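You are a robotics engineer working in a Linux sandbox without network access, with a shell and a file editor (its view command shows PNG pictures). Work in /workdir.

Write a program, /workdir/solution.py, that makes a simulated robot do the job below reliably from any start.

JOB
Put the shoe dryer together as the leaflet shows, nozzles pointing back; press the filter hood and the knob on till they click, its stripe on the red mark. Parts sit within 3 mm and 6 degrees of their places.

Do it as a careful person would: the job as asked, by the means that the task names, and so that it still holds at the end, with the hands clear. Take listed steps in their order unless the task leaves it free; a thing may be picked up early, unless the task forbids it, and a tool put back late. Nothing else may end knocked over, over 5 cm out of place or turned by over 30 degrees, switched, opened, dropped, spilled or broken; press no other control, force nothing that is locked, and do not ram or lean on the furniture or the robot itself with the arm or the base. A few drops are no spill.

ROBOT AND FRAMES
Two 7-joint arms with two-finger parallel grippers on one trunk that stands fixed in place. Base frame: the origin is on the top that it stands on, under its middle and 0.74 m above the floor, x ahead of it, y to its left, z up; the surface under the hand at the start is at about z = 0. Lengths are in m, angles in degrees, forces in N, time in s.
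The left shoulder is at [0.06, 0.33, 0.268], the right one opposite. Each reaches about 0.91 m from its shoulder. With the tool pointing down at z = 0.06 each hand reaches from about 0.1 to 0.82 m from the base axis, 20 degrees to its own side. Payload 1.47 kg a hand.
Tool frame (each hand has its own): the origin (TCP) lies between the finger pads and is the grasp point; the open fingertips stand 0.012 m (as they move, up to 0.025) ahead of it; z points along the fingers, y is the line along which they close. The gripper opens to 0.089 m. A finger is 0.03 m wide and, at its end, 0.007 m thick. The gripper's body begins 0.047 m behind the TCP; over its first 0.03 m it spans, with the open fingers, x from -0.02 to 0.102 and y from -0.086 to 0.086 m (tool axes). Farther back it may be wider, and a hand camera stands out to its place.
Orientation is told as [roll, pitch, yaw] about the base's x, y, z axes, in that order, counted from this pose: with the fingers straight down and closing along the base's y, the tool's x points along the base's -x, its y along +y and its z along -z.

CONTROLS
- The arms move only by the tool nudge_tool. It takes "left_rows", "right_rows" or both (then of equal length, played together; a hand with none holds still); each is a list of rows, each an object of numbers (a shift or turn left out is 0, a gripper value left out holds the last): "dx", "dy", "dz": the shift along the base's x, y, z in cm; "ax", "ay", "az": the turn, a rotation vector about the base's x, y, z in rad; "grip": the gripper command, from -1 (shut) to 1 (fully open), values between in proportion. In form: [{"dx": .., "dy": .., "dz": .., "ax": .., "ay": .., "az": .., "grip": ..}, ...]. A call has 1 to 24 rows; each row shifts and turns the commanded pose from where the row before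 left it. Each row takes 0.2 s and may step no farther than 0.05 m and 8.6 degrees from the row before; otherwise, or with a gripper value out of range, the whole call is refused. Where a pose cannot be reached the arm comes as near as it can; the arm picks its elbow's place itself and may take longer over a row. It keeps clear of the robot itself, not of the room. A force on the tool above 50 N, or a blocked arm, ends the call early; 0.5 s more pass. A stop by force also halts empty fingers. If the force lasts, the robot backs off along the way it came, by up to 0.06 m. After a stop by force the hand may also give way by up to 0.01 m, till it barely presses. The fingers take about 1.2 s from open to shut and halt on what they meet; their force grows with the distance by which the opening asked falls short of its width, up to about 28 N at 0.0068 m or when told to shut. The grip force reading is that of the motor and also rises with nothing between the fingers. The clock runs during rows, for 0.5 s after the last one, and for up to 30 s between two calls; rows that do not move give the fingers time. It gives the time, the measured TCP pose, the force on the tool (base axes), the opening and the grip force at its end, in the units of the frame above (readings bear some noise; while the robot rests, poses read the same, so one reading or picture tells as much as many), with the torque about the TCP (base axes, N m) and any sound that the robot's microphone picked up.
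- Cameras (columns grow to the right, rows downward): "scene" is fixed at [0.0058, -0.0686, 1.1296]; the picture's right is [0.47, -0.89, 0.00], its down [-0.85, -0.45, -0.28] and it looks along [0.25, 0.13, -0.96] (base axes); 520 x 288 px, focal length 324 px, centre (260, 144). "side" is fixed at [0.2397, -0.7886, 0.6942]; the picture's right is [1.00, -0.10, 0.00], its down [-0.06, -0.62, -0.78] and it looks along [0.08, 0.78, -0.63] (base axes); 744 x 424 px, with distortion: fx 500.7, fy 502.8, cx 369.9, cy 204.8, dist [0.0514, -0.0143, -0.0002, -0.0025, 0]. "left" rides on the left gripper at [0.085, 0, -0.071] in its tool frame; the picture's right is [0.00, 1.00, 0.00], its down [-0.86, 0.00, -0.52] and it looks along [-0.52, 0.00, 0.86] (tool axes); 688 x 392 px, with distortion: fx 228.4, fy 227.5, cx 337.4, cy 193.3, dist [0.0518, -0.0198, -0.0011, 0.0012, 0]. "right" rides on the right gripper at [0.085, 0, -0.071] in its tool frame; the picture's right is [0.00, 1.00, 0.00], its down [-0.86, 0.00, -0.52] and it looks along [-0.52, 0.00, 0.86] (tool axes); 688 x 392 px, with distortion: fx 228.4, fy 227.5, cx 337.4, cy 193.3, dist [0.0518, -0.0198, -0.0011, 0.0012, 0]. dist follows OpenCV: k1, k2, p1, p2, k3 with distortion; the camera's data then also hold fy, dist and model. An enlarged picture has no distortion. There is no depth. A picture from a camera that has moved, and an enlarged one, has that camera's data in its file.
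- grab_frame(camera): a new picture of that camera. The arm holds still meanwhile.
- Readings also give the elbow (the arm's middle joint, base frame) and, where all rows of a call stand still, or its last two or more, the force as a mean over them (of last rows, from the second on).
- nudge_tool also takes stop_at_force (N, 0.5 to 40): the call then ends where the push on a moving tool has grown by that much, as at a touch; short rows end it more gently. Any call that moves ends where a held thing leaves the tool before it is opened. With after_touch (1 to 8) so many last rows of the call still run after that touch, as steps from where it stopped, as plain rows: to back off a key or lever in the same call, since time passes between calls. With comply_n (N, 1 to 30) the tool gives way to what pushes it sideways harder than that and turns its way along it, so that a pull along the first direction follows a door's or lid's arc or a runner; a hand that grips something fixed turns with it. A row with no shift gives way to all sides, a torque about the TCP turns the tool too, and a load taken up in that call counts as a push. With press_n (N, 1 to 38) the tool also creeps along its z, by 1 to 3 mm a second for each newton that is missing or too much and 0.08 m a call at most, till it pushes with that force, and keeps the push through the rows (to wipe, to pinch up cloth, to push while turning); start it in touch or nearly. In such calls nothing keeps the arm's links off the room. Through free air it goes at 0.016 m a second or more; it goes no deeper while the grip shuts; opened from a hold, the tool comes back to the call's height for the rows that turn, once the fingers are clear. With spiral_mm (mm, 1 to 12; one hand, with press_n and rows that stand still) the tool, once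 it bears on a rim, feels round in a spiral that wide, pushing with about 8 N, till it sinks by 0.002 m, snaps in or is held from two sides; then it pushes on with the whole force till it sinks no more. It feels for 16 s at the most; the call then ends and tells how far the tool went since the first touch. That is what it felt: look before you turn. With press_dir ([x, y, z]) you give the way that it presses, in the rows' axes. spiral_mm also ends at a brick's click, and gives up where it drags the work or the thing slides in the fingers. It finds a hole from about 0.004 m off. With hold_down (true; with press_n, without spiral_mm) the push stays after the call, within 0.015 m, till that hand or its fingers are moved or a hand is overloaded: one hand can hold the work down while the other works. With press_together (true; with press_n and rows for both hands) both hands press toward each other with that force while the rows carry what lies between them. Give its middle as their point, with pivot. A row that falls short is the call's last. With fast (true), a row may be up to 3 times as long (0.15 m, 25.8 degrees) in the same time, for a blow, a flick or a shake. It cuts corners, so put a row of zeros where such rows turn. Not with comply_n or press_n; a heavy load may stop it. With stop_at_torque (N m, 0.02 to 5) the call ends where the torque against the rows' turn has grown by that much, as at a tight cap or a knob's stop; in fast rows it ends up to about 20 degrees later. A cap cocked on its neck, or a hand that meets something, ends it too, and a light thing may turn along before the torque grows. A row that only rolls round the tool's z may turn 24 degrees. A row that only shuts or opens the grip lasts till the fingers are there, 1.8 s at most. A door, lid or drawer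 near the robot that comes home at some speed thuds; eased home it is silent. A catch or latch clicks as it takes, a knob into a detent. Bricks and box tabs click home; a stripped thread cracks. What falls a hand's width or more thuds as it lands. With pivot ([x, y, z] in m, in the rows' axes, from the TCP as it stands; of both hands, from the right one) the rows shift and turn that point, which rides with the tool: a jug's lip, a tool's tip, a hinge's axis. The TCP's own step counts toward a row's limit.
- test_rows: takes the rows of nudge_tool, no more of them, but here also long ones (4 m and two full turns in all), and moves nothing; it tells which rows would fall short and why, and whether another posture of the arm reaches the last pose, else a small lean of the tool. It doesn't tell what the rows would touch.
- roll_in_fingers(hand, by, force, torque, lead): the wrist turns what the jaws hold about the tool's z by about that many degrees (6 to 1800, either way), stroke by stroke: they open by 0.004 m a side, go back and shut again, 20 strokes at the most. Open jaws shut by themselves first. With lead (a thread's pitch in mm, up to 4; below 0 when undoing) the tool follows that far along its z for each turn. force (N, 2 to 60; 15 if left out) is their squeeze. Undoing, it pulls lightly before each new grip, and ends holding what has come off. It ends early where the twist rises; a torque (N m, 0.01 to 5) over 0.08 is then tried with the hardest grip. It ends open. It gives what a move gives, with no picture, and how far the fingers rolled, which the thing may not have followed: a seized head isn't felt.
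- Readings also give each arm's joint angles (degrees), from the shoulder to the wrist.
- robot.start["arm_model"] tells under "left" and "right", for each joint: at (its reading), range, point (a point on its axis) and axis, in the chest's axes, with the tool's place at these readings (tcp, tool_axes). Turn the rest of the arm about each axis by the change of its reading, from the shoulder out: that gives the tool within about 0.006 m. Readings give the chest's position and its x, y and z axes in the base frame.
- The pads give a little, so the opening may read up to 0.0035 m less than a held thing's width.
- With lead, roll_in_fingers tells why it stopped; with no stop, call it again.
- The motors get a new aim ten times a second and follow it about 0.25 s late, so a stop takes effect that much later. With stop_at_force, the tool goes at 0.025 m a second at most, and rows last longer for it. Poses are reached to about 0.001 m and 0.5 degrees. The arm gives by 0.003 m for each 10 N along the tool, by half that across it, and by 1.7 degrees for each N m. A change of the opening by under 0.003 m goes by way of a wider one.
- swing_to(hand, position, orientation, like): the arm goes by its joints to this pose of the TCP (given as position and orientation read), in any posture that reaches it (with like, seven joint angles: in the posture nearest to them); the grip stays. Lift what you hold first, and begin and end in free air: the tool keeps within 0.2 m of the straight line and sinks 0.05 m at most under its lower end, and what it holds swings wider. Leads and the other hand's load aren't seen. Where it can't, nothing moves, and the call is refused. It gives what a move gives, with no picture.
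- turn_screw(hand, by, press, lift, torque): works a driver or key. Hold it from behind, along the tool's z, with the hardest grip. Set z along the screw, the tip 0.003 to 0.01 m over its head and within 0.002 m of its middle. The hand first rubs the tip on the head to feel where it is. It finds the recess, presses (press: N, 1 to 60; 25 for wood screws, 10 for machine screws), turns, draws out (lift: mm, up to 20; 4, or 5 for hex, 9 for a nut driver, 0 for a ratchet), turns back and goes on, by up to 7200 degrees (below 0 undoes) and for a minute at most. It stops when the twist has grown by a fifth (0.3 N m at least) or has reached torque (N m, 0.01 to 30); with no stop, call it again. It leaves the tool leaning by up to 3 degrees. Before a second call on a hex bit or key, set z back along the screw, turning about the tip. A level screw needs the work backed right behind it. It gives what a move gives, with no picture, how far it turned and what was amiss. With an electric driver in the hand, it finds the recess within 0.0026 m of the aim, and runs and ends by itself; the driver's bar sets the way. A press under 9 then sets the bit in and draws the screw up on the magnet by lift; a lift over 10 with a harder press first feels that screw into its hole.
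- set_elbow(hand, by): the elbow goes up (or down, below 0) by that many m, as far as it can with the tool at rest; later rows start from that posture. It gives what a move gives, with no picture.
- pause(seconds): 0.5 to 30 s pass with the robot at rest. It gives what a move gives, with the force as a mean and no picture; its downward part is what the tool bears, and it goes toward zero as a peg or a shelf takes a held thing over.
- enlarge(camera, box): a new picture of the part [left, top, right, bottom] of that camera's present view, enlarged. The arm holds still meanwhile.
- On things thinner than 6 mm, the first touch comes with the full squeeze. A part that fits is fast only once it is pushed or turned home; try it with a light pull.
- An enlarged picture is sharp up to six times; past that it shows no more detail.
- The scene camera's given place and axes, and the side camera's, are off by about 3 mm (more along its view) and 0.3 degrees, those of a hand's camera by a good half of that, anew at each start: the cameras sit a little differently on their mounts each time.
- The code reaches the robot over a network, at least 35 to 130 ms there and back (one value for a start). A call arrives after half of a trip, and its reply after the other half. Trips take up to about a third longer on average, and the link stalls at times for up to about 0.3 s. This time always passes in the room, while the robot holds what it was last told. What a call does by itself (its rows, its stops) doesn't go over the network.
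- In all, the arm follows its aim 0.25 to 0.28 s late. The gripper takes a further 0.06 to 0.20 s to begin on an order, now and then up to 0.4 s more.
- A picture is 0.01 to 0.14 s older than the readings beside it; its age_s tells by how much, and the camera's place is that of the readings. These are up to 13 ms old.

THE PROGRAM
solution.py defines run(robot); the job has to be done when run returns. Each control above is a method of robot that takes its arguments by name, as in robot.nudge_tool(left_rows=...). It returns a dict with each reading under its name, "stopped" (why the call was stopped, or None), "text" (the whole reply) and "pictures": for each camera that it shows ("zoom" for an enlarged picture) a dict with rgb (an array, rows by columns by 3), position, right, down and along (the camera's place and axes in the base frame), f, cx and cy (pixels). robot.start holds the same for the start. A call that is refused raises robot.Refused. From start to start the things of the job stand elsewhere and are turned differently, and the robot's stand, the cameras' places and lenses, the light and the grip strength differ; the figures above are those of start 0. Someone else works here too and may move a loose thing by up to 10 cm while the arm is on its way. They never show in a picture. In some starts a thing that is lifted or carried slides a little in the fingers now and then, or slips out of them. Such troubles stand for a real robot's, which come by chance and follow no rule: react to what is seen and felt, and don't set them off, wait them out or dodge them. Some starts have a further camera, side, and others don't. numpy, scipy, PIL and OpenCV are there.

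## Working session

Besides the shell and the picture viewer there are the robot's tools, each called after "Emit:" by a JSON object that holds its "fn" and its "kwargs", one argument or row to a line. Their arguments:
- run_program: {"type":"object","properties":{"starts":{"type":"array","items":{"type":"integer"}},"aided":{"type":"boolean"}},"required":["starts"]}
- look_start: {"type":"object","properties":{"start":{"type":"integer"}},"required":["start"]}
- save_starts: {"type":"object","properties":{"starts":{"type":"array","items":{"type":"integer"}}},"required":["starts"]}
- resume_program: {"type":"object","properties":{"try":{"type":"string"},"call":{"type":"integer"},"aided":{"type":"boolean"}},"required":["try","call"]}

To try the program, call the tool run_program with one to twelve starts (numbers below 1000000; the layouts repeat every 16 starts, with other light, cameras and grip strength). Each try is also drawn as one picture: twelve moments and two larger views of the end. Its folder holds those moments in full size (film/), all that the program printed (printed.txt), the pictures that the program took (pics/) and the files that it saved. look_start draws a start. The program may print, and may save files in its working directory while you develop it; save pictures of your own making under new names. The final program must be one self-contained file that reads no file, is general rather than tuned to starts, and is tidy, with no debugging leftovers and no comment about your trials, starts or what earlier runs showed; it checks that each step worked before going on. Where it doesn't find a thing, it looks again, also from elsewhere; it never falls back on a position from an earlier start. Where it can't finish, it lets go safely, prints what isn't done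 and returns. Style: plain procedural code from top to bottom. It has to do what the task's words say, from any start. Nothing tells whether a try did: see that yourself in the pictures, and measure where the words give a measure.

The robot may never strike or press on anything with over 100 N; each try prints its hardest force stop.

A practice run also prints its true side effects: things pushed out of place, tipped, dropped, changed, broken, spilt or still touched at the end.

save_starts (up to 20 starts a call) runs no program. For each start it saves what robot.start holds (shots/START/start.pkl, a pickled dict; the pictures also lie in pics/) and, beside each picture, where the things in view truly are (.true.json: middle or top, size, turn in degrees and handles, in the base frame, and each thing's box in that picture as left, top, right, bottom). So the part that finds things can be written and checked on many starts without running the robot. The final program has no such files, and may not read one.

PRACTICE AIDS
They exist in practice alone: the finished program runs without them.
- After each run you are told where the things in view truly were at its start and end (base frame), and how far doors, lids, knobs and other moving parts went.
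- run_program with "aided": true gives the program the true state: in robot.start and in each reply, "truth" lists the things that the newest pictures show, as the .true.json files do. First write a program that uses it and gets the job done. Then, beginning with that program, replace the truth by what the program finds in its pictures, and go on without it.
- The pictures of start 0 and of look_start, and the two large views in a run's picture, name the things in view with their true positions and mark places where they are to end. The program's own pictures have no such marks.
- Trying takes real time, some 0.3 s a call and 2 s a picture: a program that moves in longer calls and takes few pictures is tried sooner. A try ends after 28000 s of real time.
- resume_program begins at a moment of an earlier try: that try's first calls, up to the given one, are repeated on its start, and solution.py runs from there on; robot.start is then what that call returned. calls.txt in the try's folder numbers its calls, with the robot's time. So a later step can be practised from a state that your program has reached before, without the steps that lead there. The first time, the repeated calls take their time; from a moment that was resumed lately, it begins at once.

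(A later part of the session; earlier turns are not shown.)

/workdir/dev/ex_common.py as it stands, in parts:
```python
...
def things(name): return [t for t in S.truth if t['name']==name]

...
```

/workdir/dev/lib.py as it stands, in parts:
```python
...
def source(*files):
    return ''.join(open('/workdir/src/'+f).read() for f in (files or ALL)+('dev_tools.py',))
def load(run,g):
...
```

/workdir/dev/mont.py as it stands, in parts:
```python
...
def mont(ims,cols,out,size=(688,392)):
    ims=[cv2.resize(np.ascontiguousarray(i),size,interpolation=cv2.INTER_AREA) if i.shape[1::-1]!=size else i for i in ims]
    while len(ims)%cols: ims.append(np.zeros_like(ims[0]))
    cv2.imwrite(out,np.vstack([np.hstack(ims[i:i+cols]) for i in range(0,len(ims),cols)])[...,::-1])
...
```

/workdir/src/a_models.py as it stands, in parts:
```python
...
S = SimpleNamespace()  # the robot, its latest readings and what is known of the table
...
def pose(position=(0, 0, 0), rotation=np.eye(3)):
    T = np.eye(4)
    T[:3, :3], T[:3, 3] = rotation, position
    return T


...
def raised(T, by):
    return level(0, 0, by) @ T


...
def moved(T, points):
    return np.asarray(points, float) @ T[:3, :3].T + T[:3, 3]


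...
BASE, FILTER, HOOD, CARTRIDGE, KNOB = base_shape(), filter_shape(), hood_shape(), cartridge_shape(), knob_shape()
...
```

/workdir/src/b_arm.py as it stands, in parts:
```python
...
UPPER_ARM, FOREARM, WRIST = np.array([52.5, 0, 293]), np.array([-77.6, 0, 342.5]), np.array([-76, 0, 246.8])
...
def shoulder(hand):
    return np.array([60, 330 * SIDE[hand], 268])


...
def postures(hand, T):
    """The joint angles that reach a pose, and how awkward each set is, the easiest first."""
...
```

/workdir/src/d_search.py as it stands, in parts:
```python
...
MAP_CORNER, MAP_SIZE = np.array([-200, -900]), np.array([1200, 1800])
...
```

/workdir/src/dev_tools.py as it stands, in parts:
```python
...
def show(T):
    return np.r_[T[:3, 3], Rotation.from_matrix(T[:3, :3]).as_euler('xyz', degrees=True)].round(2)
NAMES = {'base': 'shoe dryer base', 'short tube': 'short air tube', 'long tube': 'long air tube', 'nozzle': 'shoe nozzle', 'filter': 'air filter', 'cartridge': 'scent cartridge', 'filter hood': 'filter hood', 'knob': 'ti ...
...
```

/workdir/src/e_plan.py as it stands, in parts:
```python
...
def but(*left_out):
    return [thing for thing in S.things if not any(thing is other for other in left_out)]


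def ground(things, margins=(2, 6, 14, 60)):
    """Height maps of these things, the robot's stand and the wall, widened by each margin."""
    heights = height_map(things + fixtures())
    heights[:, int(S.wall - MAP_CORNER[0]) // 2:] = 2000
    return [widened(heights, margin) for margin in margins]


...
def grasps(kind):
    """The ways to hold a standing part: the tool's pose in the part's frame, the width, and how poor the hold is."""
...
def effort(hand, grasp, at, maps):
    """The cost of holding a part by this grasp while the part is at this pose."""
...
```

```bash
cd /workdir; cat src/dev_tools.py; cat build.sh; ls dev runs; cat dev/ev.py; cat dev/lg.sh; cat dev/v.py
```

```text
import pickle, time
np.set_printoptions(precision=1, suppress=True, linewidth=220)
DEV = SimpleNamespace(shots=[], calls=0, tag='', notes=[], truth=None, file=None, first=None)
def log(*a):
    if not hasattr(S, 'robot'): return
    if DEV.file is None: DEV.file = open('log.txt', 'w', buffering=1)
    a = [round(float(v), 2) if isinstance(v, (float, np.floating)) else v for v in a]
    print('[%d %.0fs]' % (DEV.calls, S.readings['t']), *a, file=DEV.file)
def dev_call(name, arguments, reply):
    DEV.calls += 1
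    if reply.get('truth'):
        DEV.truth = reply['truth']; DEV.notes.append((DEV.calls, DEV.tag, DEV.truth))
    extra = [l for l in reply['text'].split('\n') if not any(l.startswith(k) for k in ('t:', 'left_', 'right_', 'chest', 'head', 'left joints', 'right joints', 'stops so far'))]
    text = ' | '.join(extra).replace("the force on the tool changed by as much as was asked; the commanded pose now lies on the row's line, as far along as the tool got", 'touch')
    if name not in ('enlarge', 'test_rows') and (extra or reply['stopped']): log('  ', name, text[:260])
def dev_shot(shot):
    shot.tag = DEV.tag; shot.call = DEV.calls; shot.index = len(DEV.shots); shot.truth = DEV.truth
    keep = {k: v for k, v in vars(shot).items() if k not in ('smooth', 'fingers', 'rgb')}
    keep['jpg'] = cv2.imencode('.jpg', shot.rgb[..., ::-1], [cv2.IMWRITE_JPEG_QUALITY, 97, cv2.IMWRITE_JPEG_SAMPLING_FACTOR, cv2.IMWRITE_JPEG_SAMPLING_FACTOR_444])[1]
    keep['things'] = [dict(kind=t.kind.name, pose=t.pose, place=t.place, held=getattr(t, "held", None), hand=t.hand) for t in getattr(S, 'things', [])]
    DEV.shots.append(keep)
def dev_save():
    pickle.dump(dict(shots=DEV.shots, notes=DEV.notes, truth=S.robot.start.get('truth'), mount=getattr(S, 'mount', None), wall=getattr(S, 'wall', None),
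                     clutter=S.clutter.astype(np.int16) if hasattr(S, 'clutter') else None), open('shots.pkl', 'wb'))
def show(T):
    return np.r_[T[:3, 3], Rotation.from_matrix(T[:3, :3]).as_euler('xyz', degrees=True)].round(2)
NAMES = {'base': 'shoe dryer base', 'short tube': 'short air tube', 'long tube': 'long air tube', 'nozzle': 'shoe nozzle', 'filter': 'air filter', 'cartridge': 'scent cartridge', 'filter hood': 'filter hood', 'knob': 'timer knob'}
def dev_error(thing, T=None):
    if not DEV.truth: return ''
    T = thing.pose if T is None else T
    pts = moved(T, thing.kind.corners); m = moved(T, thing.kind.middle)
    ts = [t for t in (DEV.truth['things'] if isinstance(DEV.truth, dict) else DEV.truth) if t['name'] == NAMES[thing.kind.name]]
    if not ts: return 'E?'
    t = min(ts, key=lambda t: norm(1000 * np.array(t['centre']) - m)); sym = thing.kind.symmetry
    return 'E(%d %d %d|%d%s)' % (*(m - 1000 * np.array(t['centre'])).round(), round((show(T)[5] - t['yaw'] + sym / 2) % sym - sym / 2), ' tilt%d' % t['tilt'] if t['tilt'] else '')
def dev_state(hand, T):
    d, w = apart(T, tool(hand))
    return 'off', d.round(1), 'F', S.readings[hand + '_contact_force'], S.readings[hand + '_torque'], round(opening(hand), 1)
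def dev_final():
    if S.robot.start.get('truth') is None or not hasattr(S, 'base'): return
    command('grab_frame', camera='scene')

SLIP = 0.45
def dev_slip(thing):
    """open the fingers on the way to the base"""
    if not hasattr(DEV, 'rng'): DEV.rng = np.random.default_rng(int(S.robot.start['pictures']['scene']['rgb'].sum())); DEV.slips = 0
    p = SLIP * (1 if thing.kind in (NOZZLE, LONG_TUBE, SHORT_TUBE, CARTRIDGE) else 0.7)
    if DEV.rng.random() > p or DEV.slips >= 6: return
    DEV.slips += 1; hand = thing.hand
    to = (S.base.pose[:3, 3] - thing.pose[:3, 3]) * (1, 1, 0)
    d = unit(to) * 3.0; n = int(np.clip(norm(to) * DEV.rng.uniform(0.0, 0.75) / 30, 1, 8))
    T = tool(hand); pts = np.r_[hand_points(opening(hand), opening(hand) + 20)[::3], moved(thing.held, thing.kind.points[::5])]
    hm = np.maximum(ground(but(thing), (24,))[0], S.clutter)
    up = max(max(depth_in(hm, moved(T, pts) + d * 10 * i) for i in range(n + 3)) + 35, DEV.rng.uniform(40, 90))
    if up > 200: return
    glide(hand, raised(T, up)); row = dict(dx=float(d[0]), dy=float(d[1]))
    command('nudge_tool', **{hand + '_rows': [row] * (n - 1) + [dict(row, grip=float(min(1, 2 * (opening(hand) + 20) / FULL_OPENING - 1)))] + [row] * 1})
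    rise(hand, tool(hand)[2, 3] + 30); set_opening(hand, 0); log('INJECTED SLIP', thing.kind.name, up, n); still_held(thing)
dev_run = run
def run(robot):
    try:
        dev_run(robot); dev_final()
    finally:
        dev_save()
#!/bin/bash
# usage: build.sh file...   (dev build)
cd /workdir/src; cat "$@" dev_tools.py > ../solution.py; cd ..; python -c "import time;t=time.time();import solution;print('ok',round(time.time()-t,2))"
dev:
base_par.pkl
base_par2.pkl
base_par4.pkl
ev.py
ex1.py
ex2.py
ex3.py
ex4.py
ex_common.py
fall_23.pkl
fall_25.pkl
g_base.py
g_base2.py
g_base3.py
g_base4.py
g_base5.py
g_noz.py
g_noz0.py
g_parts.py
geo.py
geo0.py
ik.py
lg.sh
lib.py
mont.py
noz_par.pkl
t_cal.py
t_close.py
t_fall.py
t_fing.py
t_held.py
t_knob.py
t_mount.py
t_mount2.py
t_notes.py
t_plan.py
t_pose.py
t_post.py
t_right.py
t_right2.py
t_search.py
v.py
v1.py

runs:
002_start0
003_start0
004_start0
005_start2
006_start2
007_start4
008_start4
009_start16
009_start17
009_start18
009_start19
009_start20
009_start21
009_start22
009_start23
010_start4
011_start4
012_start0
012_start2
012_start3
012_start4
013_start4
014_start0
014_start1
014_start2
014_start3
014_start5
014_start6
015_start10
015_start11
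015_start7
015_start8
015_start9
016_start23
016_start25
016_start27
017_start12
017_start13
import sys,glob,re,pickle,numpy as np
# summary of runs: anomalies from the log, and true motions of loose things
for d in sorted(glob.glob(f'/workdir/runs/{sys.argv[1]}*'),key=lambda d:int(d.split('start')[1])):
    L=open(d+'/log.txt').read().split('\n')
    print('###',d.split('/')[-1],L[-2][:14])
    cur=''
    for l in L:
        if '====' in l: cur=l.split('====')[1].split('cost')[0].strip()
        f=l.split('] ',1)[-1]
        odd=any(k in l for k in ('TROUBLE','SLID','refused','blocked','spiral','top press','MISSING','pop','thud','final False','clicked','left the')) or ('stopped' in l and 'touch' not in l) or ('pushed' in l and 'hood' not in cur)
        m=re.search(r'hit (\d+)',l)
        if m and int(m.group(1))>0 and int(l[1:].split()[0])>40: odd=True
        m=re.match(r'(look|check) \[.*?\] ([-\d.]+)',f)
        if m and float(m.group(2))<0.5: odd=True
        m=re.match(r'base \[.*?\] ([-\d.]+)',f)
        if m and float(m.group(1))<0.36: odd=True
        m=re.search(r'E\((-?\d+) (-?\d+) (-?\d+)\|(-?\d+)',l)
        if m and not f.startswith('search') and (max(abs(int(m.group(1))),abs(int(m.group(2))))>2 or abs(int(m.group(4)))>2 and 'cartridge' not in cur): odd=True
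        if odd: print('  ',cur[:16].ljust(16),re.sub(r' +',' ',l)[:int(sys.argv[2]) if len(sys.argv)>2 else 150])
#!/bin/bash
# lg.sh run from to
awk -v a=$2 -v b=$3 '{c=substr($1,2)+0; if (c>=a && c<=b) print}' /workdir/runs/$1/log.txt | tr -s ' ' | cut -c1-${4:-170}
from lib import *
exec(source())
d=load(sys.argv[1],globals()); calls=[int(c) for c in sys.argv[2].split(',')]
ims=[]
for c in calls:
    s=min(d['shots'],key=lambda s:abs(s.call-c)); S.things=s.things
    items=[(t.kind,t.pose,but(t),(255,0,255) if t.hand else (0,255,0)) for t in s.things] if len(sys.argv)<4 else []
    ims.append(overlay(s,items,globals()))
mont(ims,2 if len(ims)<7 else 3,'/workdir/pics/m.png')
```

```bash
cd /workdir; grep -n "====\|TROUBLE\|INJECTED" runs/017_start12/log.txt | cut -c1-170 | head -30; echo; dev/lg.sh 017_start12 255 330 230 | head -70
```

```text
37:[91 163s] ==== filter left cost 0.06 lean 0 width 40 final True [457.7 306.1] 
51:[122 203s] ==== filter hood left cost 9.79 lean 0 width 53 final True [ 89.2 502.8] 
63:[137 231s] TROUBLE the left hand didn't get to where it should
70:[137 231s] TROUBLE the left hand didn't get to where it should
77:[137 231s] TROUBLE the left hand didn't get to where it should
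84:[137 231s] TROUBLE the left hand didn't get to where it should
91:[137 231s] TROUBLE the left hand didn't get to where it should
98:[137 231s] TROUBLE the left hand didn't get to where it should
105:[137 231s] TROUBLE the left hand didn't get to where it should
112:[137 231s] TROUBLE the left hand didn't get to where it should
119:[137 231s] TROUBLE the left hand didn't get to where it should
126:[137 231s] TROUBLE the left hand didn't get to where it should
133:[137 231s] TROUBLE the left hand didn't get to where it should
140:[137 231s] TROUBLE the left hand didn't get to where it should
147:[137 231s] TROUBLE the left hand didn't get to where it should
154:[137 231s] TROUBLE the left hand didn't get to where it should
```

```bash
cd /workdir; grep -n "====\|TROUBLE\|INJECTED" runs/017_start13/log.txt | cut -c1-190 | head -40; cat dev/lib.py
```

```text
38:[86 158s] ==== filter left cost 2.87 lean 20 width 40 final True [269.5 203.3] 
42:[101 185s] INJECTED SLIP filter 50.48 1
43:[101 185s] TROUBLE the filter slipped from the fingers
78:[175 302s] ==== filter left cost 1.36 lean -10 width 40 final True [259.3 174.5] 
92:[207 347s] ==== filter hood left cost 5.39 lean 0 width 53 final True [378.7 416.7] 
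96:[223 376s] INJECTED SLIP filter hood 93.85 5
97:[223 376s] TROUBLE the filter hood slipped from the fingers
131:[297 492s] ==== filter hood left cost 11.44 lean 10 width 53 final True [201.3 247.2] 
150:[332 547s] ==== cartridge right cost 0.15 lean 0 width 25 final True [ 353.7 -387. ] 
164:[365 586s] ==== knob right cost 6.41 lean 30 width 32 final True [ 125.5 -204.7] 
169:[381 612s] INJECTED SLIP knob 198.44 3
170:[381 612s] TROUBLE the knob slipped from the fingers
202:[458 735s] ==== knob right cost 47.21 lean (180, -105, 10) width 32 final False [ 160.  -188.7] [ 414.9 -378.    15.9   -0.   -90.     0. ]
210:[470 766s] TROUBLE the way to the knob is blocked
242:[547 893s] ==== knob right cost 38.78 lean (180, -90, 0) width 32 final False [ 160.4 -188.4] [ 406.  -369.1   15.9   90.   -90.     0. ]
259:[599 977s] ==== knob right cost 32.99 lean (180, -30, 21) width 32 final False [ 407.1 -366.8] [ 406. -378.    0.    0.    0.  -30.]
262:[606 994s] TROUBLE the right hand didn't get to where it should
294:[681 1117s] ==== knob right cost 34.79 lean (0, 45, 21) width 32 final False [ 407.1 -366.9] [282. 154.   0.   0.   0. -30.]
297:[687 1136s] TROUBLE the knob is not where it was seen
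329:[763 1259s] ==== knob right cost 34.5 lean (0, 45, 21) width 32 final False [ 407.2 -367.2] [284. 154.   0.   0.   0. -30.]
332:[769 1278s] TROUBLE the knob is not where it was seen
364:[847 1406s] ==== knob right cost 34.68 lean (0, 45, 21) width 32 final False [ 407.2 -366.9] [282. 154.   0.   0.   0. -30.]
367:[853 1425s] TROUBLE the knob is not where it was seen
399:[931 1555s] ==== knob right cost 41.32 lean (180, -30, 15) width 32 final False [ 407.  -366.9] [282. 154.   0.   0.   0.   0.]
402:[938 1573s] TROUBLE the right hand didn't get to where it should
434:[1015 1700s] ==== knob right cost 34.63 lean (0, 45, 21) width 32 final False [ 407.1 -366.9] [282. 154.   0.   0.   0. -30.]
437:[1021 1718s] TROUBLE the knob is not where it was seen
469:[1099 1843s] ==== knob right cost 45.05 lean (0, 60, 21) width 32 final False [ 407.  -366.9] [ 406. -378.    0.    0.    0.  -30.]
472:[1105 1861s] TROUBLE the knob is not where it was seen
504:[1182 1989s] ==== knob right cost 34.77 lean (0, 45, 21) width 32 final False [ 406.9 -367.1] [282. 154.   0.   0.   0. -30.]
507:[1188 2007s] TROUBLE the knob is not where it was seen
539:[1264 2138s] ==== knob right cost 34.9 lean (0, 45, 21) width 32 final False [ 406.9 -367. ] [282. 156.   0.   0.   0. -30.]
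542:[1270 2157s] TROUBLE the knob is not where it was seen
574:[1348 2283s] ==== knob right cost 45.0 lean (0, 60, 21) width 32 final False [ 407.2 -366.8] [ 408. -382.    0.    0.    0.  -30.]
577:[1356 2303s] TROUBLE the knob is not where it was seen
import sys,pickle,re,time,glob
sys.path.insert(0,'/workdir/dev')
from mont import mont
import numpy as np, cv2
from types import SimpleNamespace
ALL=('a_models.py','b_arm.py','c_eyes.py','d_search.py','e_plan.py','f_job.py')
def source(*files):
    return ''.join(open('/workdir/src/'+f).read() for f in (files or ALL)+('dev_tools.py',))
def load(run,g):
    d=pickle.load(open(glob.glob(f'/workdir/runs/{run}')[0]+'/shots.pkl','rb'))
    d['shots']=[SimpleNamespace(**s) for s in d['shots']]
    K={k.name:k for k in (g[n] for n in 'BASE FILTER HOOD CARTRIDGE KNOB LONG_TUBE SHORT_TUBE NOZZLE'.split())}
    for s in d['shots']:
        if hasattr(s,'jpg'): s.rgb=np.ascontiguousarray(cv2.imdecode(s.jpg,1)[...,::-1])
        s.smooth={}; s.fingers=g['finger_pieces'](s.opening)
        s.things=[SimpleNamespace(**{**t,'kind':K[t['kind']]}) for t in getattr(s,'things',[])]
    S=g['S']; S.mount=d.get('mount')
    if d.get('error') and S.mount: S.mount={h:S.mount[h]@d['error'][h] for h in S.mount}
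    S.wall=d.get('wall'); S.failed=[]; S.refuted=[]; S.tint={}
    if d.get('clutter') is not None: S.clutter=d['clutter'].astype(np.float32)
    return d
def gam(im,g=0.7):
    return (255*(im/255.)**g).astype(np.uint8)
def true_things(truth,g):
    K={'shoe dryer base':'BASE','short air tube':'SHORT_TUBE','long air tube':'LONG_TUBE','shoe nozzle':'NOZZLE','air filter':'FILTER','scent cartridge':'CARTRIDGE','filter hood':'HOOD','timer knob':'KNOB'}
    out=[]
    for t in truth:
        if t['name'] in K:
            k=g[K[t['name']]]; c=np.array(t['centre'])*1000
            out.append((k,g['level'](c[0],c[1],round(t['foot_top_z'][0]*1000),t['yaw'])@g['level'](0,-21 if k is g['NOZZLE'] else 0)))
    return out
def err(kind,T,TT,g):
    best=None
    for k,U in TT:
        if k is kind:
            d,w=g['apart'](U,T); a=(w[2]+kind.symmetry/2)%kind.symmetry-kind.symmetry/2
            e=(round(float(np.hypot(*d[:2])),1),round(float(a),1))
            if best is None or e[0]<best[0]: best=e
    return best
def overlay(s,items,g,gamma=0.7,step=1):
    im=gam(s.rgb,gamma).copy()
    for kind,T,others,col in items:
        e=g['seen_edges'](s,kind,T,others)
        for p in e.pixels[::step]: cv2.circle(im,(int(round(p[0]*16)),int(round(p[1]*16))),12,col,-1,cv2.LINE_AA,4)
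    cv2.putText(im,f'{s.call} {s.tag}',(5,15),0,0.5,(255,255,0),1)
    return im
def true_pose(s,thing,g):
    """truth for an upright thing"""
    ts=[t for t in (s.truth or []) if t['name']==g['NAMES'][thing.kind.name]]
    if not ts: return None,None
    m=g['moved'](thing.pose,thing.kind.middle)
    t=min(ts,key=lambda t:np.linalg.norm(1000*np.array(t['centre'])-m)); c=1000*np.array(t['centre'])
    sym=thing.kind.symmetry; y0=g['show'](thing.pose)[5]; yaw=y0+(t['yaw']-y0+sym/2)%sym-sym/2
    T=g['level'](c[0],c[1],c[2]-t['size'][2]*500,yaw)@g['level'](0,-21 if thing.kind.name=='nozzle' else 0)
    return T,t
```

```bash
cd /workdir; sed -n 51,72p runs/017_start12/log.txt | cut -c1-330; echo; sed -n 200,300p runs/017_start13/log.txt | grep -v "search\|travel\|view" | cut -c1-260; cd dev; python v.py 017_start13 687,853,1105,470; ls ../runs/017_start13 ../runs/017_start13/film
```

```text
[122 203s] ==== filter hood left cost 9.79 lean 0 width 53 final True [ 89.2 502.8] 
[123 206s]   travel left h 194 stops 1 hit 0 [  12.  -64.  -47.  154.  138.  -82. -120.]
[128 216s] look 0.14 [2.9 2.2] 0.87 672 roomy True E(0 0 -1|0)
[133 224s] closed 53.3 25.4 [-0.5 -0.3  0.   0.   0.  -0.4] 0.87 E(0 -1 -1|0)
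[134 225s]   travel left h 302 stops 1 hit -0 [ 44. -35.   6. 136.   3.  79.  33.]
[135 229s] swing refused it found no way there; nothing moved
[135 229s]   travel left h 420 stops 1 hit 0 [ 43. -31.   6. 113.   3.  97.  33.]
[136 230s]    nudge_tool left hand out of reach, approached as far as the arm can: row 4 (row 4: joint 6, 7 at its end (1 is at the shoulder); short by 0.012 m and 0.0 degrees)
[136 230s] swing refused it found no way there; nothing moved
[136 230s]   travel left h 420 stops 1 hit 0 [ 43. -31.   6. 113.   3.  97.  33.]
[137 231s]    nudge_tool left hand out of reach, approached as far as the arm can: row 1 (row 1: joint 6, 7 at its end (1 is at the shoulder); short by 0.012 m and 0.0 degrees)
[137 231s] swing refused it found no way there; nothing moved
[137 231s] TROUBLE the left hand didn't get to where it should
[137 231s]   travel left h 68 stops 1 hit 0 [ 20.   3. -10. 143.   1.  34.  39.]
[137 231s] swing refused it found no way there; nothing moved
[137 231s]   travel left h 188 stops 1 hit 0 [ 22. -11. -12. 135.  -2.  55.  42.]
[137 231s] swing refused it found no way there; nothing moved
[137 231s]   travel left h 308 stops 1 hit 0 [ 20. -16.  -9. 120.  -2.  76.  42.]
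[137 231s] swing refused it found no way there; nothing moved
[137 231s] TROUBLE the left hand didn't get to where it should
[137 231s]   travel left h 118 stops 1 hit -0 [ 38.  -4. -27. 141.  -3.  43. 102.]
[137 231s] swing refused it found no way there; nothing moved

[454 735s]   found [ 160.  -188.7   16.   -78.5  -88.9 -113.7] E(0 -1 0|-102 tilt90)
[454 735s] wall 744 found 13
[458 735s] ==== knob right cost 47.21 lean (180, -105, 10) width 32 final False [ 160.  -188.7] [ 414.9 -378.    15.9   -0.   -90.     0. ]
[460 747s] swing refused it found no way there; nothing moved
[465 758s] look 0.22 [-0.1  0.2] 0.78 122 roomy False E(0 0 0|-101 tilt90)
[468 763s]    nudge_tool right hand out of reach, approached as far as the arm can: row 2 (row 2: the arm would meet the robot's body; short by 0.008 m and 0.0 degrees)
[469 764s]    nudge_tool right hand out of reach, approached as far as the arm can: row 1 (row 1: the arm would meet the robot's body; short by 0.015 m and 0.0 degrees)
[469 764s] blocked [-3.4  1.8 14.3] [0.1 0.1 0.2]
[470 766s] TROUBLE the way to the knob is blocked
[543 893s] inspect knob [ 168.6 -190.3   16. ] 3 0.84 [(0.84, 90), (0.83, 89), (0.83, 89), (0.79, 90), (0.79, 90)]
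[543 893s]   found [ 160.4 -188.4   16.1   94.   -88.2   73.5] E(0 0 0|86 tilt90)
[543 893s] wall 744 found 13
[547 893s] ==== knob right cost 38.78 lean (180, -90, 0) width 32 final False [ 160.4 -188.4] [ 406.  -369.1   15.9   90.   -90.     0. ]
[553 912s] look 0.29 [-0.3 -0.2] 0.73 122 roomy False E(0 -1 0|86 tilt90)
[559 920s] closed 32.3 27.4 [-0.   0.4  0.1  0.2  0.  -0. ] 0.39 E(0 0 0|-2 tilt90)
[565 930s] held 0.12 0.49 0.49 SLID [-1.1  0.1 -1.4  0.   3.4 -0.1] 32.3 E(0 -1 -1|6 tilt93)
[569 937s]    nudge_tool stopped in row 3 (right hand): touch
[569 937s]   lowered off [ 1.   1.1 -0.9] F [0.3, 0.0, 1.3] [0.03, -0.02, -0.02] 32.3
[570 939s]   open [0.1, 0.1, 0.1]
[595 977s] inspect knob [ 406.  -378.    15.9] 3 0.89 [(0.89, 90), (0.86, 90), (0.85, 90), (0.85, 90), (0.84, 90)]
[595 977s]   found [ 407.1 -366.8   15.9  100.   -86.9  -10.9] E(0 0 0|80 tilt90)
[599 977s] ==== knob right cost 32.99 lean (180, -30, 21) width 32 final False [ 407.1 -366.8] [ 406. -378.    0.    0.    0.  -30.]
[606 994s]    nudge_tool stopped in row 9 (right hand): the force on the tool passed its limit at 54 N (the readings are from after the stop); the commanded pose is now the measured one
[606 994s] TROUBLE the right hand didn't get to where it should
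[677 1117s] inspect knob [ 407.  -375.7   15.8] 3 0.9 [(0.9, 90), (0.85, 90), (0.85, 90), (0.85, 91), (0.85, 90)]
[677 1117s]   found [ 407.1 -366.9   16.1  153.   -89.   -64. ] E(0 0 0|27 tilt90)
[677 1117s] wall 744 found 13
[681 1117s] ==== knob right cost 34.79 lean (0, 45, 21) width 32 final False [ 407.1 -366.9] [282. 154.   0.   0.   0. -30.]
[687 1136s] look 0.21 [0.8 0.1] 0.01 114 roomy True E(1 0 0|27 tilt90)
[687 1136s] TROUBLE the knob is not where it was seen
../runs/017_start13:
calls.txt
film
film.png
log.txt
pics
printed.txt
shots.pkl
solution.py

../runs/017_start13/film:
00_0s.png
01_49s.png
02_127s.png
03_229s.png
04_364s.png
05_561s.png
06_829s.png
07_1026s.png
08_1273s.png
09_1650s.png
10_2032s.png
11_2309s.png
```

View /workdir/pics/m.png

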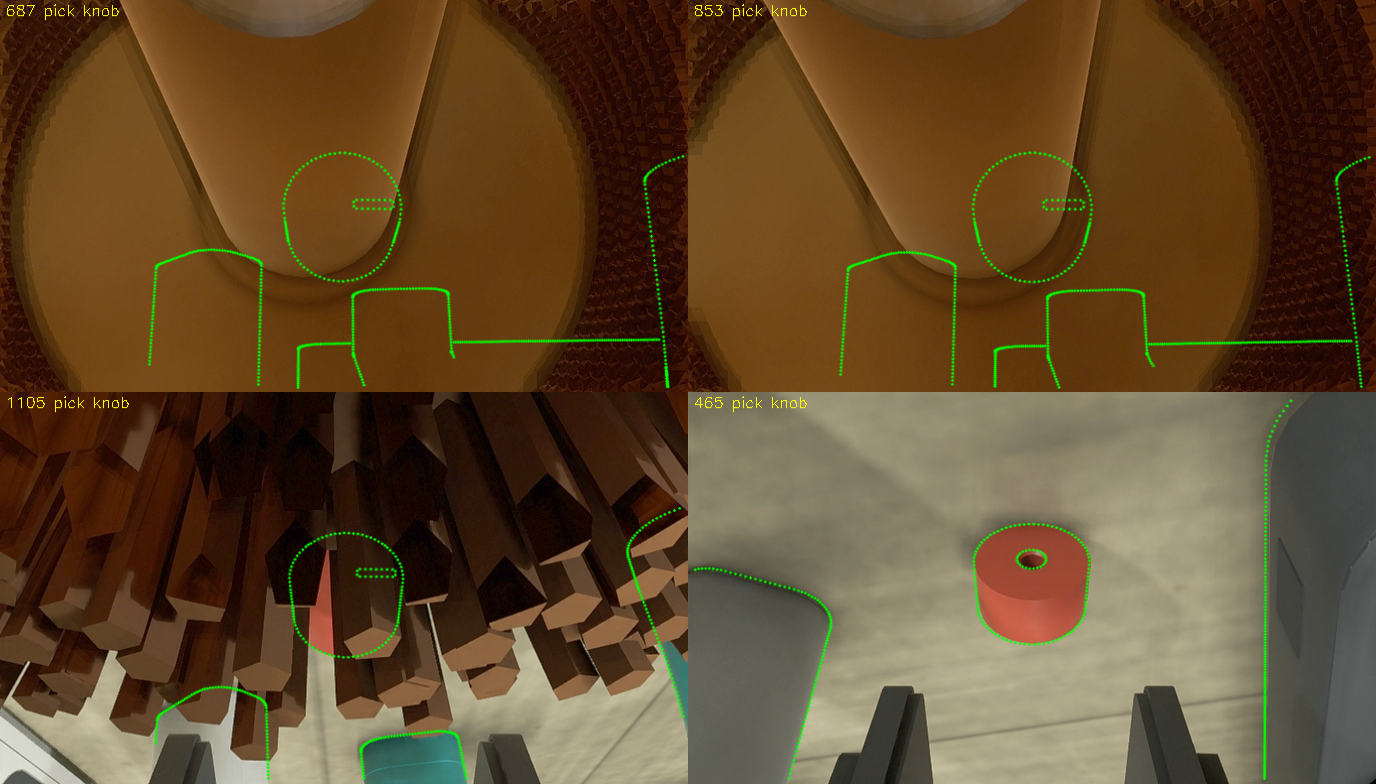

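```bash
cd /workdir/dev; cat > t_clut.py <<'E'
from lib import *
exec(source())
ims=[]
for run in sys.argv[1:]:
    d=pickle.load(open(glob.glob(f'/workdir/runs/{run}')[0]+'/shots.pkl','rb'))
    c=d['clutter'].astype(np.float32)
    im=cv2.applyColorMap(np.uint8(c/280*255),cv2.COLORMAP_JET)[...,::-1].copy(); im[c==0]=255
    tr=d['truth']; tr=tr['things'] if isinstance(tr,dict) else tr
    seen={}
    for _,_,t in d['notes'][:60]:
        for x in (t['things'] if isinstance(t,dict) else t): seen.setdefault((x['name'],round(x['centre'][0],2),round(x['centre'][1],2)),x)
    for x in seen.values():
        cx=(np.array(x['centre'][:2])*1000-MAP_CORNER)/2; s=np.array(x['size'])*1000
        box=cv2.boxPoints(((cx[0],cx[1]),(s[0]/2,s[1]/2),x['yaw']))
        own=x['name'] in NAMES.values()
        cv2.polylines(im,[box.round().astype(np.int32)],True,(0,160,0) if own else (0,0,0),1)
        if not own: print(run,x['name'],(np.array(x['centre'])*1000).round(),s.round(),x['yaw'])
    ims.append(np.ascontiguousarray(im.transpose(1,0,2)[::-1,::-1]))
mont(ims,2,'/workdir/pics/m.png')
E
python t_clut.py 017_start13 017_start12 015_start8 015_start7 015_start9 015_start10
```

```text
017_start13 leaflet [ 625. -115.  133.] [420. 193. 265.] -86.0
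017_start13 new brush [ 410. -515.   63.] [109. 109.  36.] 0.0
017_start13 lint filter [266. 685.  96.] [ 40.  22. 171.] -90.0
017_start13 wall brush [336. 685.  96.] [ 40.  32. 171.] -90.0
017_start13 end cap [ 285. -660.   95.] [28. 28. 24.] 90.0
017_start13 shaft spacer [ 285. -680.   95.] [42. 42. 14.] 90.0
017_start13 worn brush [ 285. -706.   95.] [109. 109.  36.] -90.0
017_start13 wall brush [186. 685.  96.] [ 40.  32. 171.] -90.0
017_start12 leaflet [637. 109. 133.] [420. 193. 265.] -92.0
017_start12 new brush [ 410. -415.   63.] [109. 109.  36.] 0.0
017_start12 wheel cradle [ 410. -415.   13.] [ 64. 100.  26.] -90.0
017_start12 lint filter [266. 785.  96.] [ 40.  22. 171.] -90.0
017_start12 end cap [ 285. -560.   95.] [28. 28. 24.] 90.0
017_start12 shaft spacer [ 285. -580.   95.] [42. 42. 14.] 90.0
017_start12 worn brush [ 285. -606.   95.] [109. 109.  36.] -90.0
015_start8 leaflet [642.   9. 133.] [420. 193. 265.] -91.0
015_start8 lint filter [266. 685.  96.] [ 40.  22. 171.] -90.0
015_start8 wall brush [336. 685.  96.] [ 40.  32. 171.] -90.0
015_start8 wall brush [186. 685.  96.] [ 40.  32. 171.] -90.0
015_start8 new brush [ 410. -515.   63.] [109. 109.  36.] 0.0
015_start8 worn brush [ 285. -706.   95.] [109. 109.  36.] -90.0
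015_start8 wheel cradle [ 410. -515.   13.] [ 64. 100.  26.] -90.0
015_start8 end cap [ 285. -660.   95.] [28. 28. 24.] 90.0
015_start8 shaft spacer [ 285. -680.   95.] [42. 42. 14.] 90.0
015_start7 leaflet [629.  77. 133.] [420. 193. 265.] -92.0
015_start7 new brush [ 410. -465.   63.] [109. 109.  36.] 0.0
015_start7 lint filter [266. 735.  96.] [ 40.  22. 171.] -90.0
015_start7 wall brush [336. 735.  96.] [ 40.  32. 171.] -90.0
015_start7 wall brush [186. 735.  96.] [ 40.  32. 171.] -90.0
015_start7 end cap [ 285. -610.   95.] [28. 28. 24.] 90.0
015_start7 shaft spacer [ 285. -630.   95.] [42. 42. 14.] 90.0
015_start7 worn brush [ 285. -656.   95.] [109. 109.  36.] -90.0
015_start7 wheel cradle [ 410. -465.   13.] [ 64. 100.  26.] -90.0
015_start9 leaflet [639.  72. 133.] [420. 193. 265.] -89.0
015_start9 lint filter [266. 735.  96.] [ 40.  22. 171.] -90.0
015_start9 wall brush [336. 735.  96.] [ 40.  32. 171.] -90.0
015_start9 end cap [ 285. -610.   95.] [28. 28. 24.] 90.0
015_start9 new brush [ 410. -465.   63.] [109. 109.  36.] 0.0
015_start9 worn brush [ 285. -656.   95.] [109. 109.  36.] -90.0
015_start9 shaft spacer [ 285. -630.   95.] [42. 42. 14.] 90.0
015_start9 wall brush [186. 735.  96.] [ 40.  32. 171.] -90.0
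015_start9 wheel cradle [ 410. -465.   13.] [ 64. 100.  26.] -90.0
015_start10 new brush [ 410. -515.   63.] [109. 109.  36.] 0.0
015_start10 wheel cradle [ 410. -515.   13.] [ 64. 100.  26.] -90.0
015_start10 leaflet [630.  37. 133.] [420. 193. 265.] -90.0
015_start10 wall brush [186. 685.  96.] [ 40.  32. 171.] -90.0
015_start10 wall brush [111. 685.  96.] [ 40.  32. 171.] -90.0
015_start10 end cap [ 285. -660.   95.] [28. 28. 24.] 90.0
015_start10 shaft spacer [ 285. -680.   95.] [42. 42. 14.] 90.0
015_start10 lint filter [266. 685.  96.] [ 40.  22. 171.] -90.0
015_start10 worn brush [ 285. -706.   95.] [109. 109.  36.] -90.0
015_start10 wall brush [336. 685.  96.] [ 40.  32. 171.] -90.0
```

View /workdir/pics/m.png

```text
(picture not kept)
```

```bash
cd /workdir/dev; cat > t_flip.py <<'E'
from lib import *
exec(source())
d=load('017_start12',globals())
s=[s for s in d['shots'] if s.tag=='pick filter hood'][0]; S.things=s.things; S.base=S.things[0]
hood=[t for t in S.things if t.kind is HOOD][0]
maps=ground(but(hood))
print(show(hood.pose))
for g in grasps(HOOD):
    T=hood.pose@g.pose
    out=[]
    for at in (T,raised(T,120)):
        q,c=postures('left',at)
        n=[(qq,cc) for qq,cc in zip(q,c) if abs(qq[4])<100]
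        own=norm((moved(at, (0, 0, -0.6 * WRIST[2])) - shoulder('left'))[:2])
        out+= [int(own), q[0].round().astype(int).tolist() if len(q) else None, round(c[0],1) if len(q) else None, '|', (n[0][0].round().astype(int).tolist(),round(n[0][1],1)) if n else None]
    print(g.width,g.lean,round(effort('left',g,hood.pose,maps),1),*out)
E
python t_flip.py | sed 's/np.float64//g'
```

```text
[ 89.2 502.8   0.    0.    0.   66.9]
53 0 inf 175 [23, -83, -87, 171, 94, -84, 81] 3.8 | ([23, -83, -87, 171, 94, -84, 81], (3.8)) 175 [-16, -103, -50, 169, -52, 109, -138] 1.3 | ([-16, -103, -50, 169, -52, 109, -138], (1.3))
53 -10 inf 148 [-24, -21, -39, 173, 134, -20, 48] 4.7 | None 148 [-34, -110, -43, 178, -49, 103, -150] 3.0 | ([-34, -110, -43, 178, -49, 103, -150], (3.0))
53 10 33.4 202 [-53, -30, -36, 177, -31, 42, -171] 2.6 | ([-53, -30, -36, 177, -31, 42, -171], (2.6)) 202 [-89, -52, 11, 168, 6, 73, 162] 0.3 | ([-89, -52, 11, 168, 6, 73, 162], (0.3))
53 -20 inf 122 [-60, -26, -14, 177, 154, -9, 18] 7.0 | None 122 [-18, -65, -27, 171, 138, -60, 51] 4.5 | None
53 20 7.6 228 [-109, -19, 37, 170, 12, 46, 162] 0.8 | ([-109, -19, 37, 170, 12, 46, 162], (0.8)) 228 [-94, -40, 18, 161, 6, 77, 162] 0.4 | ([-94, -40, 18, 161, 6, 77, 162], (0.4))
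53 -30 inf 99 None None | None 99 [-43, -71, -16, 175, 150, -49, 30] 6.0 | None
53 30 15.3 253 [-143, -15, 71, 161, 12, 55, 162] 1.6 | ([-143, -15, 71, 161, 12, 55, 162], (1.6)) 253 [-104, -29, 29, 154, 6, 82, 162] 0.5 | ([-104, -29, 29, 154, 6, 82, 162], (0.5))
53 -45 inf 70 [110, 40, 31, 179, -172, -7, -159] 9.1 | None 70 None None | None
53 45 16.9 286 [-12, 20, -59, 148, 11, 68, 162] 0.8 | ([-12, 20, -59, 148, 11, 68, 162], (0.8)) 286 [1, -30, -71, 143, -20, 96, -162] 1.2 | ([1, -30, -71, 143, -20, 96, -162], (1.2))
53 0 4.7 175 [23, -83, -87, 171, 94, -84, -99] 3.8 | ([23, -83, -87, 171, 94, -84, -99], (3.8)) 175 [-16, -103, -50, 169, -52, 109, 42] 1.3 | ([-16, -103, -50, 169, -52, 109, 42], (1.3))
53 -10 32.4 202 [-53, -30, -36, 177, -31, 42, 9] 2.6 | ([-53, -30, -36, 177, -31, 42, 9], (2.6)) 202 [-72, -52, -6, 168, -6, 73, -6] 0.2 | ([-72, -52, -6, 168, -6, 73, -6], (0.2))
53 10 54.5 148 [-24, -21, -39, 173, 134, -20, -132] 4.7 | None 148 [-34, -110, -43, 178, -49, 103, 30] 3.0 | ([-34, -110, -43, 178, -49, 103, 30], (3.0))
53 -20 6.0 228 [-68, -16, -11, 170, -9, 46, -3] 0.4 | ([-68, -16, -11, 170, -9, 46, -3], (0.4)) 228 [-73, -38, -3, 161, -5, 77, -6] 0.1 | ([-73, -38, -3, 161, -5, 77, -6], (0.1))
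53 20 inf 122 [-60, -26, -14, 177, 154, -9, -162] 7.0 | None 122 [-18, -65, -27, 171, 138, -60, -129] 4.5 | None
53 -30 14.4 253 [-62, -5, -14, 161, -7, 54, -3] 0.1 | ([-62, -5, -14, 161, -7, 54, -3], (0.1)) 253 [-66, -26, -9, 154, -7, 82, -3] 0.1 | ([-66, -26, -9, 154, -7, 82, -3], (0.1))
53 30 inf 99 None None | None 99 [-43, -71, -16, 175, 150, -49, -150] 6.0 | None
53 -45 inf 286 [-73, 10, -1, 148, -5, 67, -3] 0.1 | ([-73, 10, -1, 148, -5, 67, -3], (0.1)) 286 [-61, -10, -12, 144, -6, 90, -3] 0.1 | ([-61, -10, -12, 144, -6, 90, -3], (0.1))
53 45 inf 70 [110, 40, 31, 179, -172, -7, 21] 9.1 | None 70 None None | None
83 0 7.9 175 [-4, 79, -92, 171, -93, -79, -18] 3.9 | ([-4, 79, -92, 171, -93, -79, -18], (3.9)) 175 [-17, -104, -52, 170, -54, 110, -48] 1.5 | ([-17, -104, -52, 170, -54, 110, -48], (1.5))
83 -10 9.4 170 [12, 77, -96, 172, -97, -68, -3] 4.3 | ([12, 77, -96, 172, -97, -68, -3], (4.3)) 170 [-3, -103, -48, 170, -56, 117, -36] 1.4 | ([-3, -103, -48, 170, -56, 117, -36], (1.4))
83 10 7.2 183 [11, -92, -87, 168, 96, -83, 156] 3.6 | ([11, -92, -87, 168, 96, -83, 156], (3.6)) 183 [-94, -61, 2, 174, 11, 72, -120] 1.3 | ([-94, -61, 2, 174, 11, 72, -120], (1.3))
83 -20 10.9 170 [-41, 6, 3, 162, 139, -27, 159] 4.0 | ([25, 93, -94, 170, -97, -74, 12], (4.1)) 170 [14, -102, -48, 169, -58, 128, -21] 1.3 | ([14, -102, -48, 169, -58, 128, -21], (1.3))
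83 20 38.8 194 [-108, -24, 16, 178, 38, 41, -150] 3.0 | ([-108, -24, 16, 178, 38, 41, -150], (3.0)) 194 [-94, -53, -8, 171, 11, 73, -126] 0.7 | ([-94, -53, -8, 171, 11, 73, -126], (0.7))
83 -30 10.0 174 [-104, 51, 73, 167, 101, -74, -153] 3.5 | ([-9, -34, -53, 179, -70, 62, -21], (4.1)) 174 [3, -74, -40, 171, -52, 108, -27] 1.2 | ([3, -74, -40, 171, -52, 108, -27], (1.2))
83 30 15.4 206 [-104, -14, -1, 173, 33, 46, -156] 1.3 | ([-104, -14, -1, 173, 33, 46, -156], (1.3)) 206 [-93, -44, -17, 167, 12, 74, -132] 0.3 | ([-93, -44, -17, 167, 12, 74, -132], (0.3))
83 -45 inf 183 [-30, -8, -8, 173, -51, 54, -15] 1.4 | ([-30, -8, -8, 173, -51, 54, -15], (1.4)) 183 [-18, -43, -11, 171, -39, 88, -33] 0.7 | ([-18, -43, -11, 171, -39, 88, -33], (0.7))
83 45 8.0 226 [-28, -18, -93, 165, 13, 50, -150] 1.8 | ([-28, -18, -93, 165, 13, 50, -150], (1.8)) 226 [-100, -27, -18, 161, 21, 81, -147] 0.4 | ([-100, -27, -18, 161, 21, 81, -147], (0.4))
83 0 7.8 175 [23, -78, -88, 171, 94, -78, -9] 3.8 | ([23, -78, -88, 171, 94, -78, -9], (3.8)) 175 [-17, -104, -52, 170, -54, 110, 132] 1.5 | ([-17, -104, -52, 170, -54, 110, 132], (1.5))
83 -10 7.2 183 [11, -92, -87, 168, 96, -83, -24] 3.6 | ([11, -92, -87, 168, 96, -83, -24], (3.6)) 183 [-94, -61, 2, 174, 11, 72, 60] 1.3 | ([-94, -61, 2, 174, 11, 72, 60], (1.3))
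83 10 9.2 170 [38, -65, -90, 172, 95, -75, 6] 4.1 | ([38, -65, -90, 172, 95, -75, 6], (4.1)) 170 [-3, -103, -48, 170, -56, 117, 144] 1.4 | ([-3, -103, -48, 170, -56, 117, 144], (1.4))
83 -20 38.8 194 [-108, -24, 16, 178, 38, 41, 30] 3.0 | ([-108, -24, 16, 178, 38, 41, 30], (3.0)) 194 [-94, -53, -8, 171, 11, 73, 54] 0.7 | ([-94, -53, -8, 171, 11, 73, 54], (0.7))
83 20 10.9 170 [-54, 6, 17, 163, 136, -28, -18] 3.9 | ([-123, 53, 83, 170, 98, -71, 18], (4.1)) 170 [14, -102, -48, 169, -58, 128, 159] 1.3 | ([14, -102, -48, 169, -58, 128, 159], (1.3))
83 -30 15.4 206 [-104, -14, -1, 173, 33, 46, 24] 1.3 | ([-104, -14, -1, 173, 33, 46, 24], (1.3)) 206 [-93, -44, -17, 167, 12, 74, 48] 0.3 | ([-93, -44, -17, 167, 12, 74, 48], (0.3))
83 30 10.0 174 [-104, 51, 73, 167, 101, -74, 27] 3.5 | ([-9, -34, -53, 179, -70, 62, 159], (4.1)) 174 [3, -74, -40, 171, -52, 108, 153] 1.2 | ([3, -74, -40, 171, -52, 108, 153], (1.2))
83 -45 inf 226 [-48, 1, -66, 163, 36, 59, 12] 1.2 | ([-48, 1, -66, 163, 36, 59, 12], (1.2)) 226 [-100, -27, -18, 161, 21, 81, 33] 0.4 | ([-100, -27, -18, 161, 21, 81, 33], (0.4))
83 45 26.5 183 [-30, -8, -8, 173, -51, 54, 165] 1.4 | ([-30, -8, -8, 173, -51, 54, 165], (1.4)) 183 [-18, -43, -11, 171, -39, 88, 147] 0.7 | ([-18, -43, -11, 171, -39, 88, 147], (0.7))
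```

```bash
cd /workdir; ls shots | head -40; python - <<'E'
import json,glob,numpy as np
names={'shoe dryer base','short air tube','long air tube','shoe nozzle','air filter','scent cartridge','filter hood','timer knob'}
for d in sorted(glob.glob('shots/*'),key=lambda d:int(d.split('/')[1]) if d.split('/')[1].isdigit() else 0)[:16]:
    seen={}
    for f in glob.glob(d+'/pics/*.true.json'):
        j=json.load(open(f)); j=j['things'] if isinstance(j,dict) else j
        for t in j:
            if t['name'] in names: seen[(t['name'],round(t['centre'][0],2),round(t['centre'][1],2))]=t
    near=[(round(float(np.hypot(t['centre'][0]*1000-60,abs(t['centre'][1])*1000-330))),t['name'][:12],[round(c*1000) for c in t['centre'][:2]]) for t in seen.values()]
    print(d,len(seen),sorted(near)[:3])
E
```

```text
0
1
10
11
12
13
14
15
2
3
4
5
6
7
8
9
shots/0 13 [(138, 'air filter', [173, 251]), (195, 'scent cartri', [244, -266]), (243, 'short air tu', [299, -372])]
shots/1 13 [(131, 'filter hood', [25, 456]), (202, 'timer knob', [21, -132]), (209, 'shoe nozzle', [255, 406])]
shots/2 13 [(127, 'air filter', [133, 226]), (128, 'short air tu', [188, 327]), (142, 'shoe nozzle', [166, -235])]
shots/3 13 [(149, 'filter hood', [193, 398]), (172, 'timer knob', [227, -371]), (204, 'short air tu', [244, -243])]
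shots/4 13 [(164, 'long air tub', [193, -234]), (207, 'shoe nozzle', [242, 231]), (223, 'shoe nozzle', [270, -405])]
shots/5 13 [(115, 'long air tub', [65, -445]), (145, 'timer knob', [192, -270]), (178, 'filter hood', [237, 310])]
shots/6 13 [(152, 'filter hood', [148, 206]), (211, 'short air tu', [263, -386]), (213, 'timer knob', [227, -198])]
shots/7 13 [(131, 'shoe nozzle', [109, 209]), (143, 'short air tu', [193, 278]), (183, 'timer knob', [162, -178])]
shots/8 13 [(178, 'filter hood', [209, 427]), (181, 'air filter', [167, 184]), (189, 'short air tu', [226, -240])]
shots/9 13 [(163, 'shoe nozzle', [165, 205]), (181, 'timer knob', [194, -209]), (216, 'filter hood', [263, 257])]
shots/10 13 [(133, 'shoe nozzle', [97, -202]), (138, 'short air tu', [176, 405]), (157, 'shoe nozzle', [158, 207])]
shots/11 13 [(151, 'air filter', [209, 353]), (183, 'shoe nozzle', [134, 497]), (202, 'scent cartri', [203, -187])]
shots/12 13 [(147, 'shoe nozzle', [205, 309]), (178, 'filter hood', [92, 505]), (190, 'short air tu', [174, -178])]
shots/13 13 [(124, 'long air tub', [176, -286]), (141, 'timer knob', [125, -205]), (218, 'shoe nozzle', [136, 126])]
shots/14 13 [(122, 'timer knob', [143, -241]), (153, 'filter hood', [108, 185]), (221, 'short air tu', [254, -436])]
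shots/15 13 [(185, 'shoe nozzle', [152, 170]), (186, 'air filter', [244, 357]), (282, 'filter hood', [207, 571])]
```

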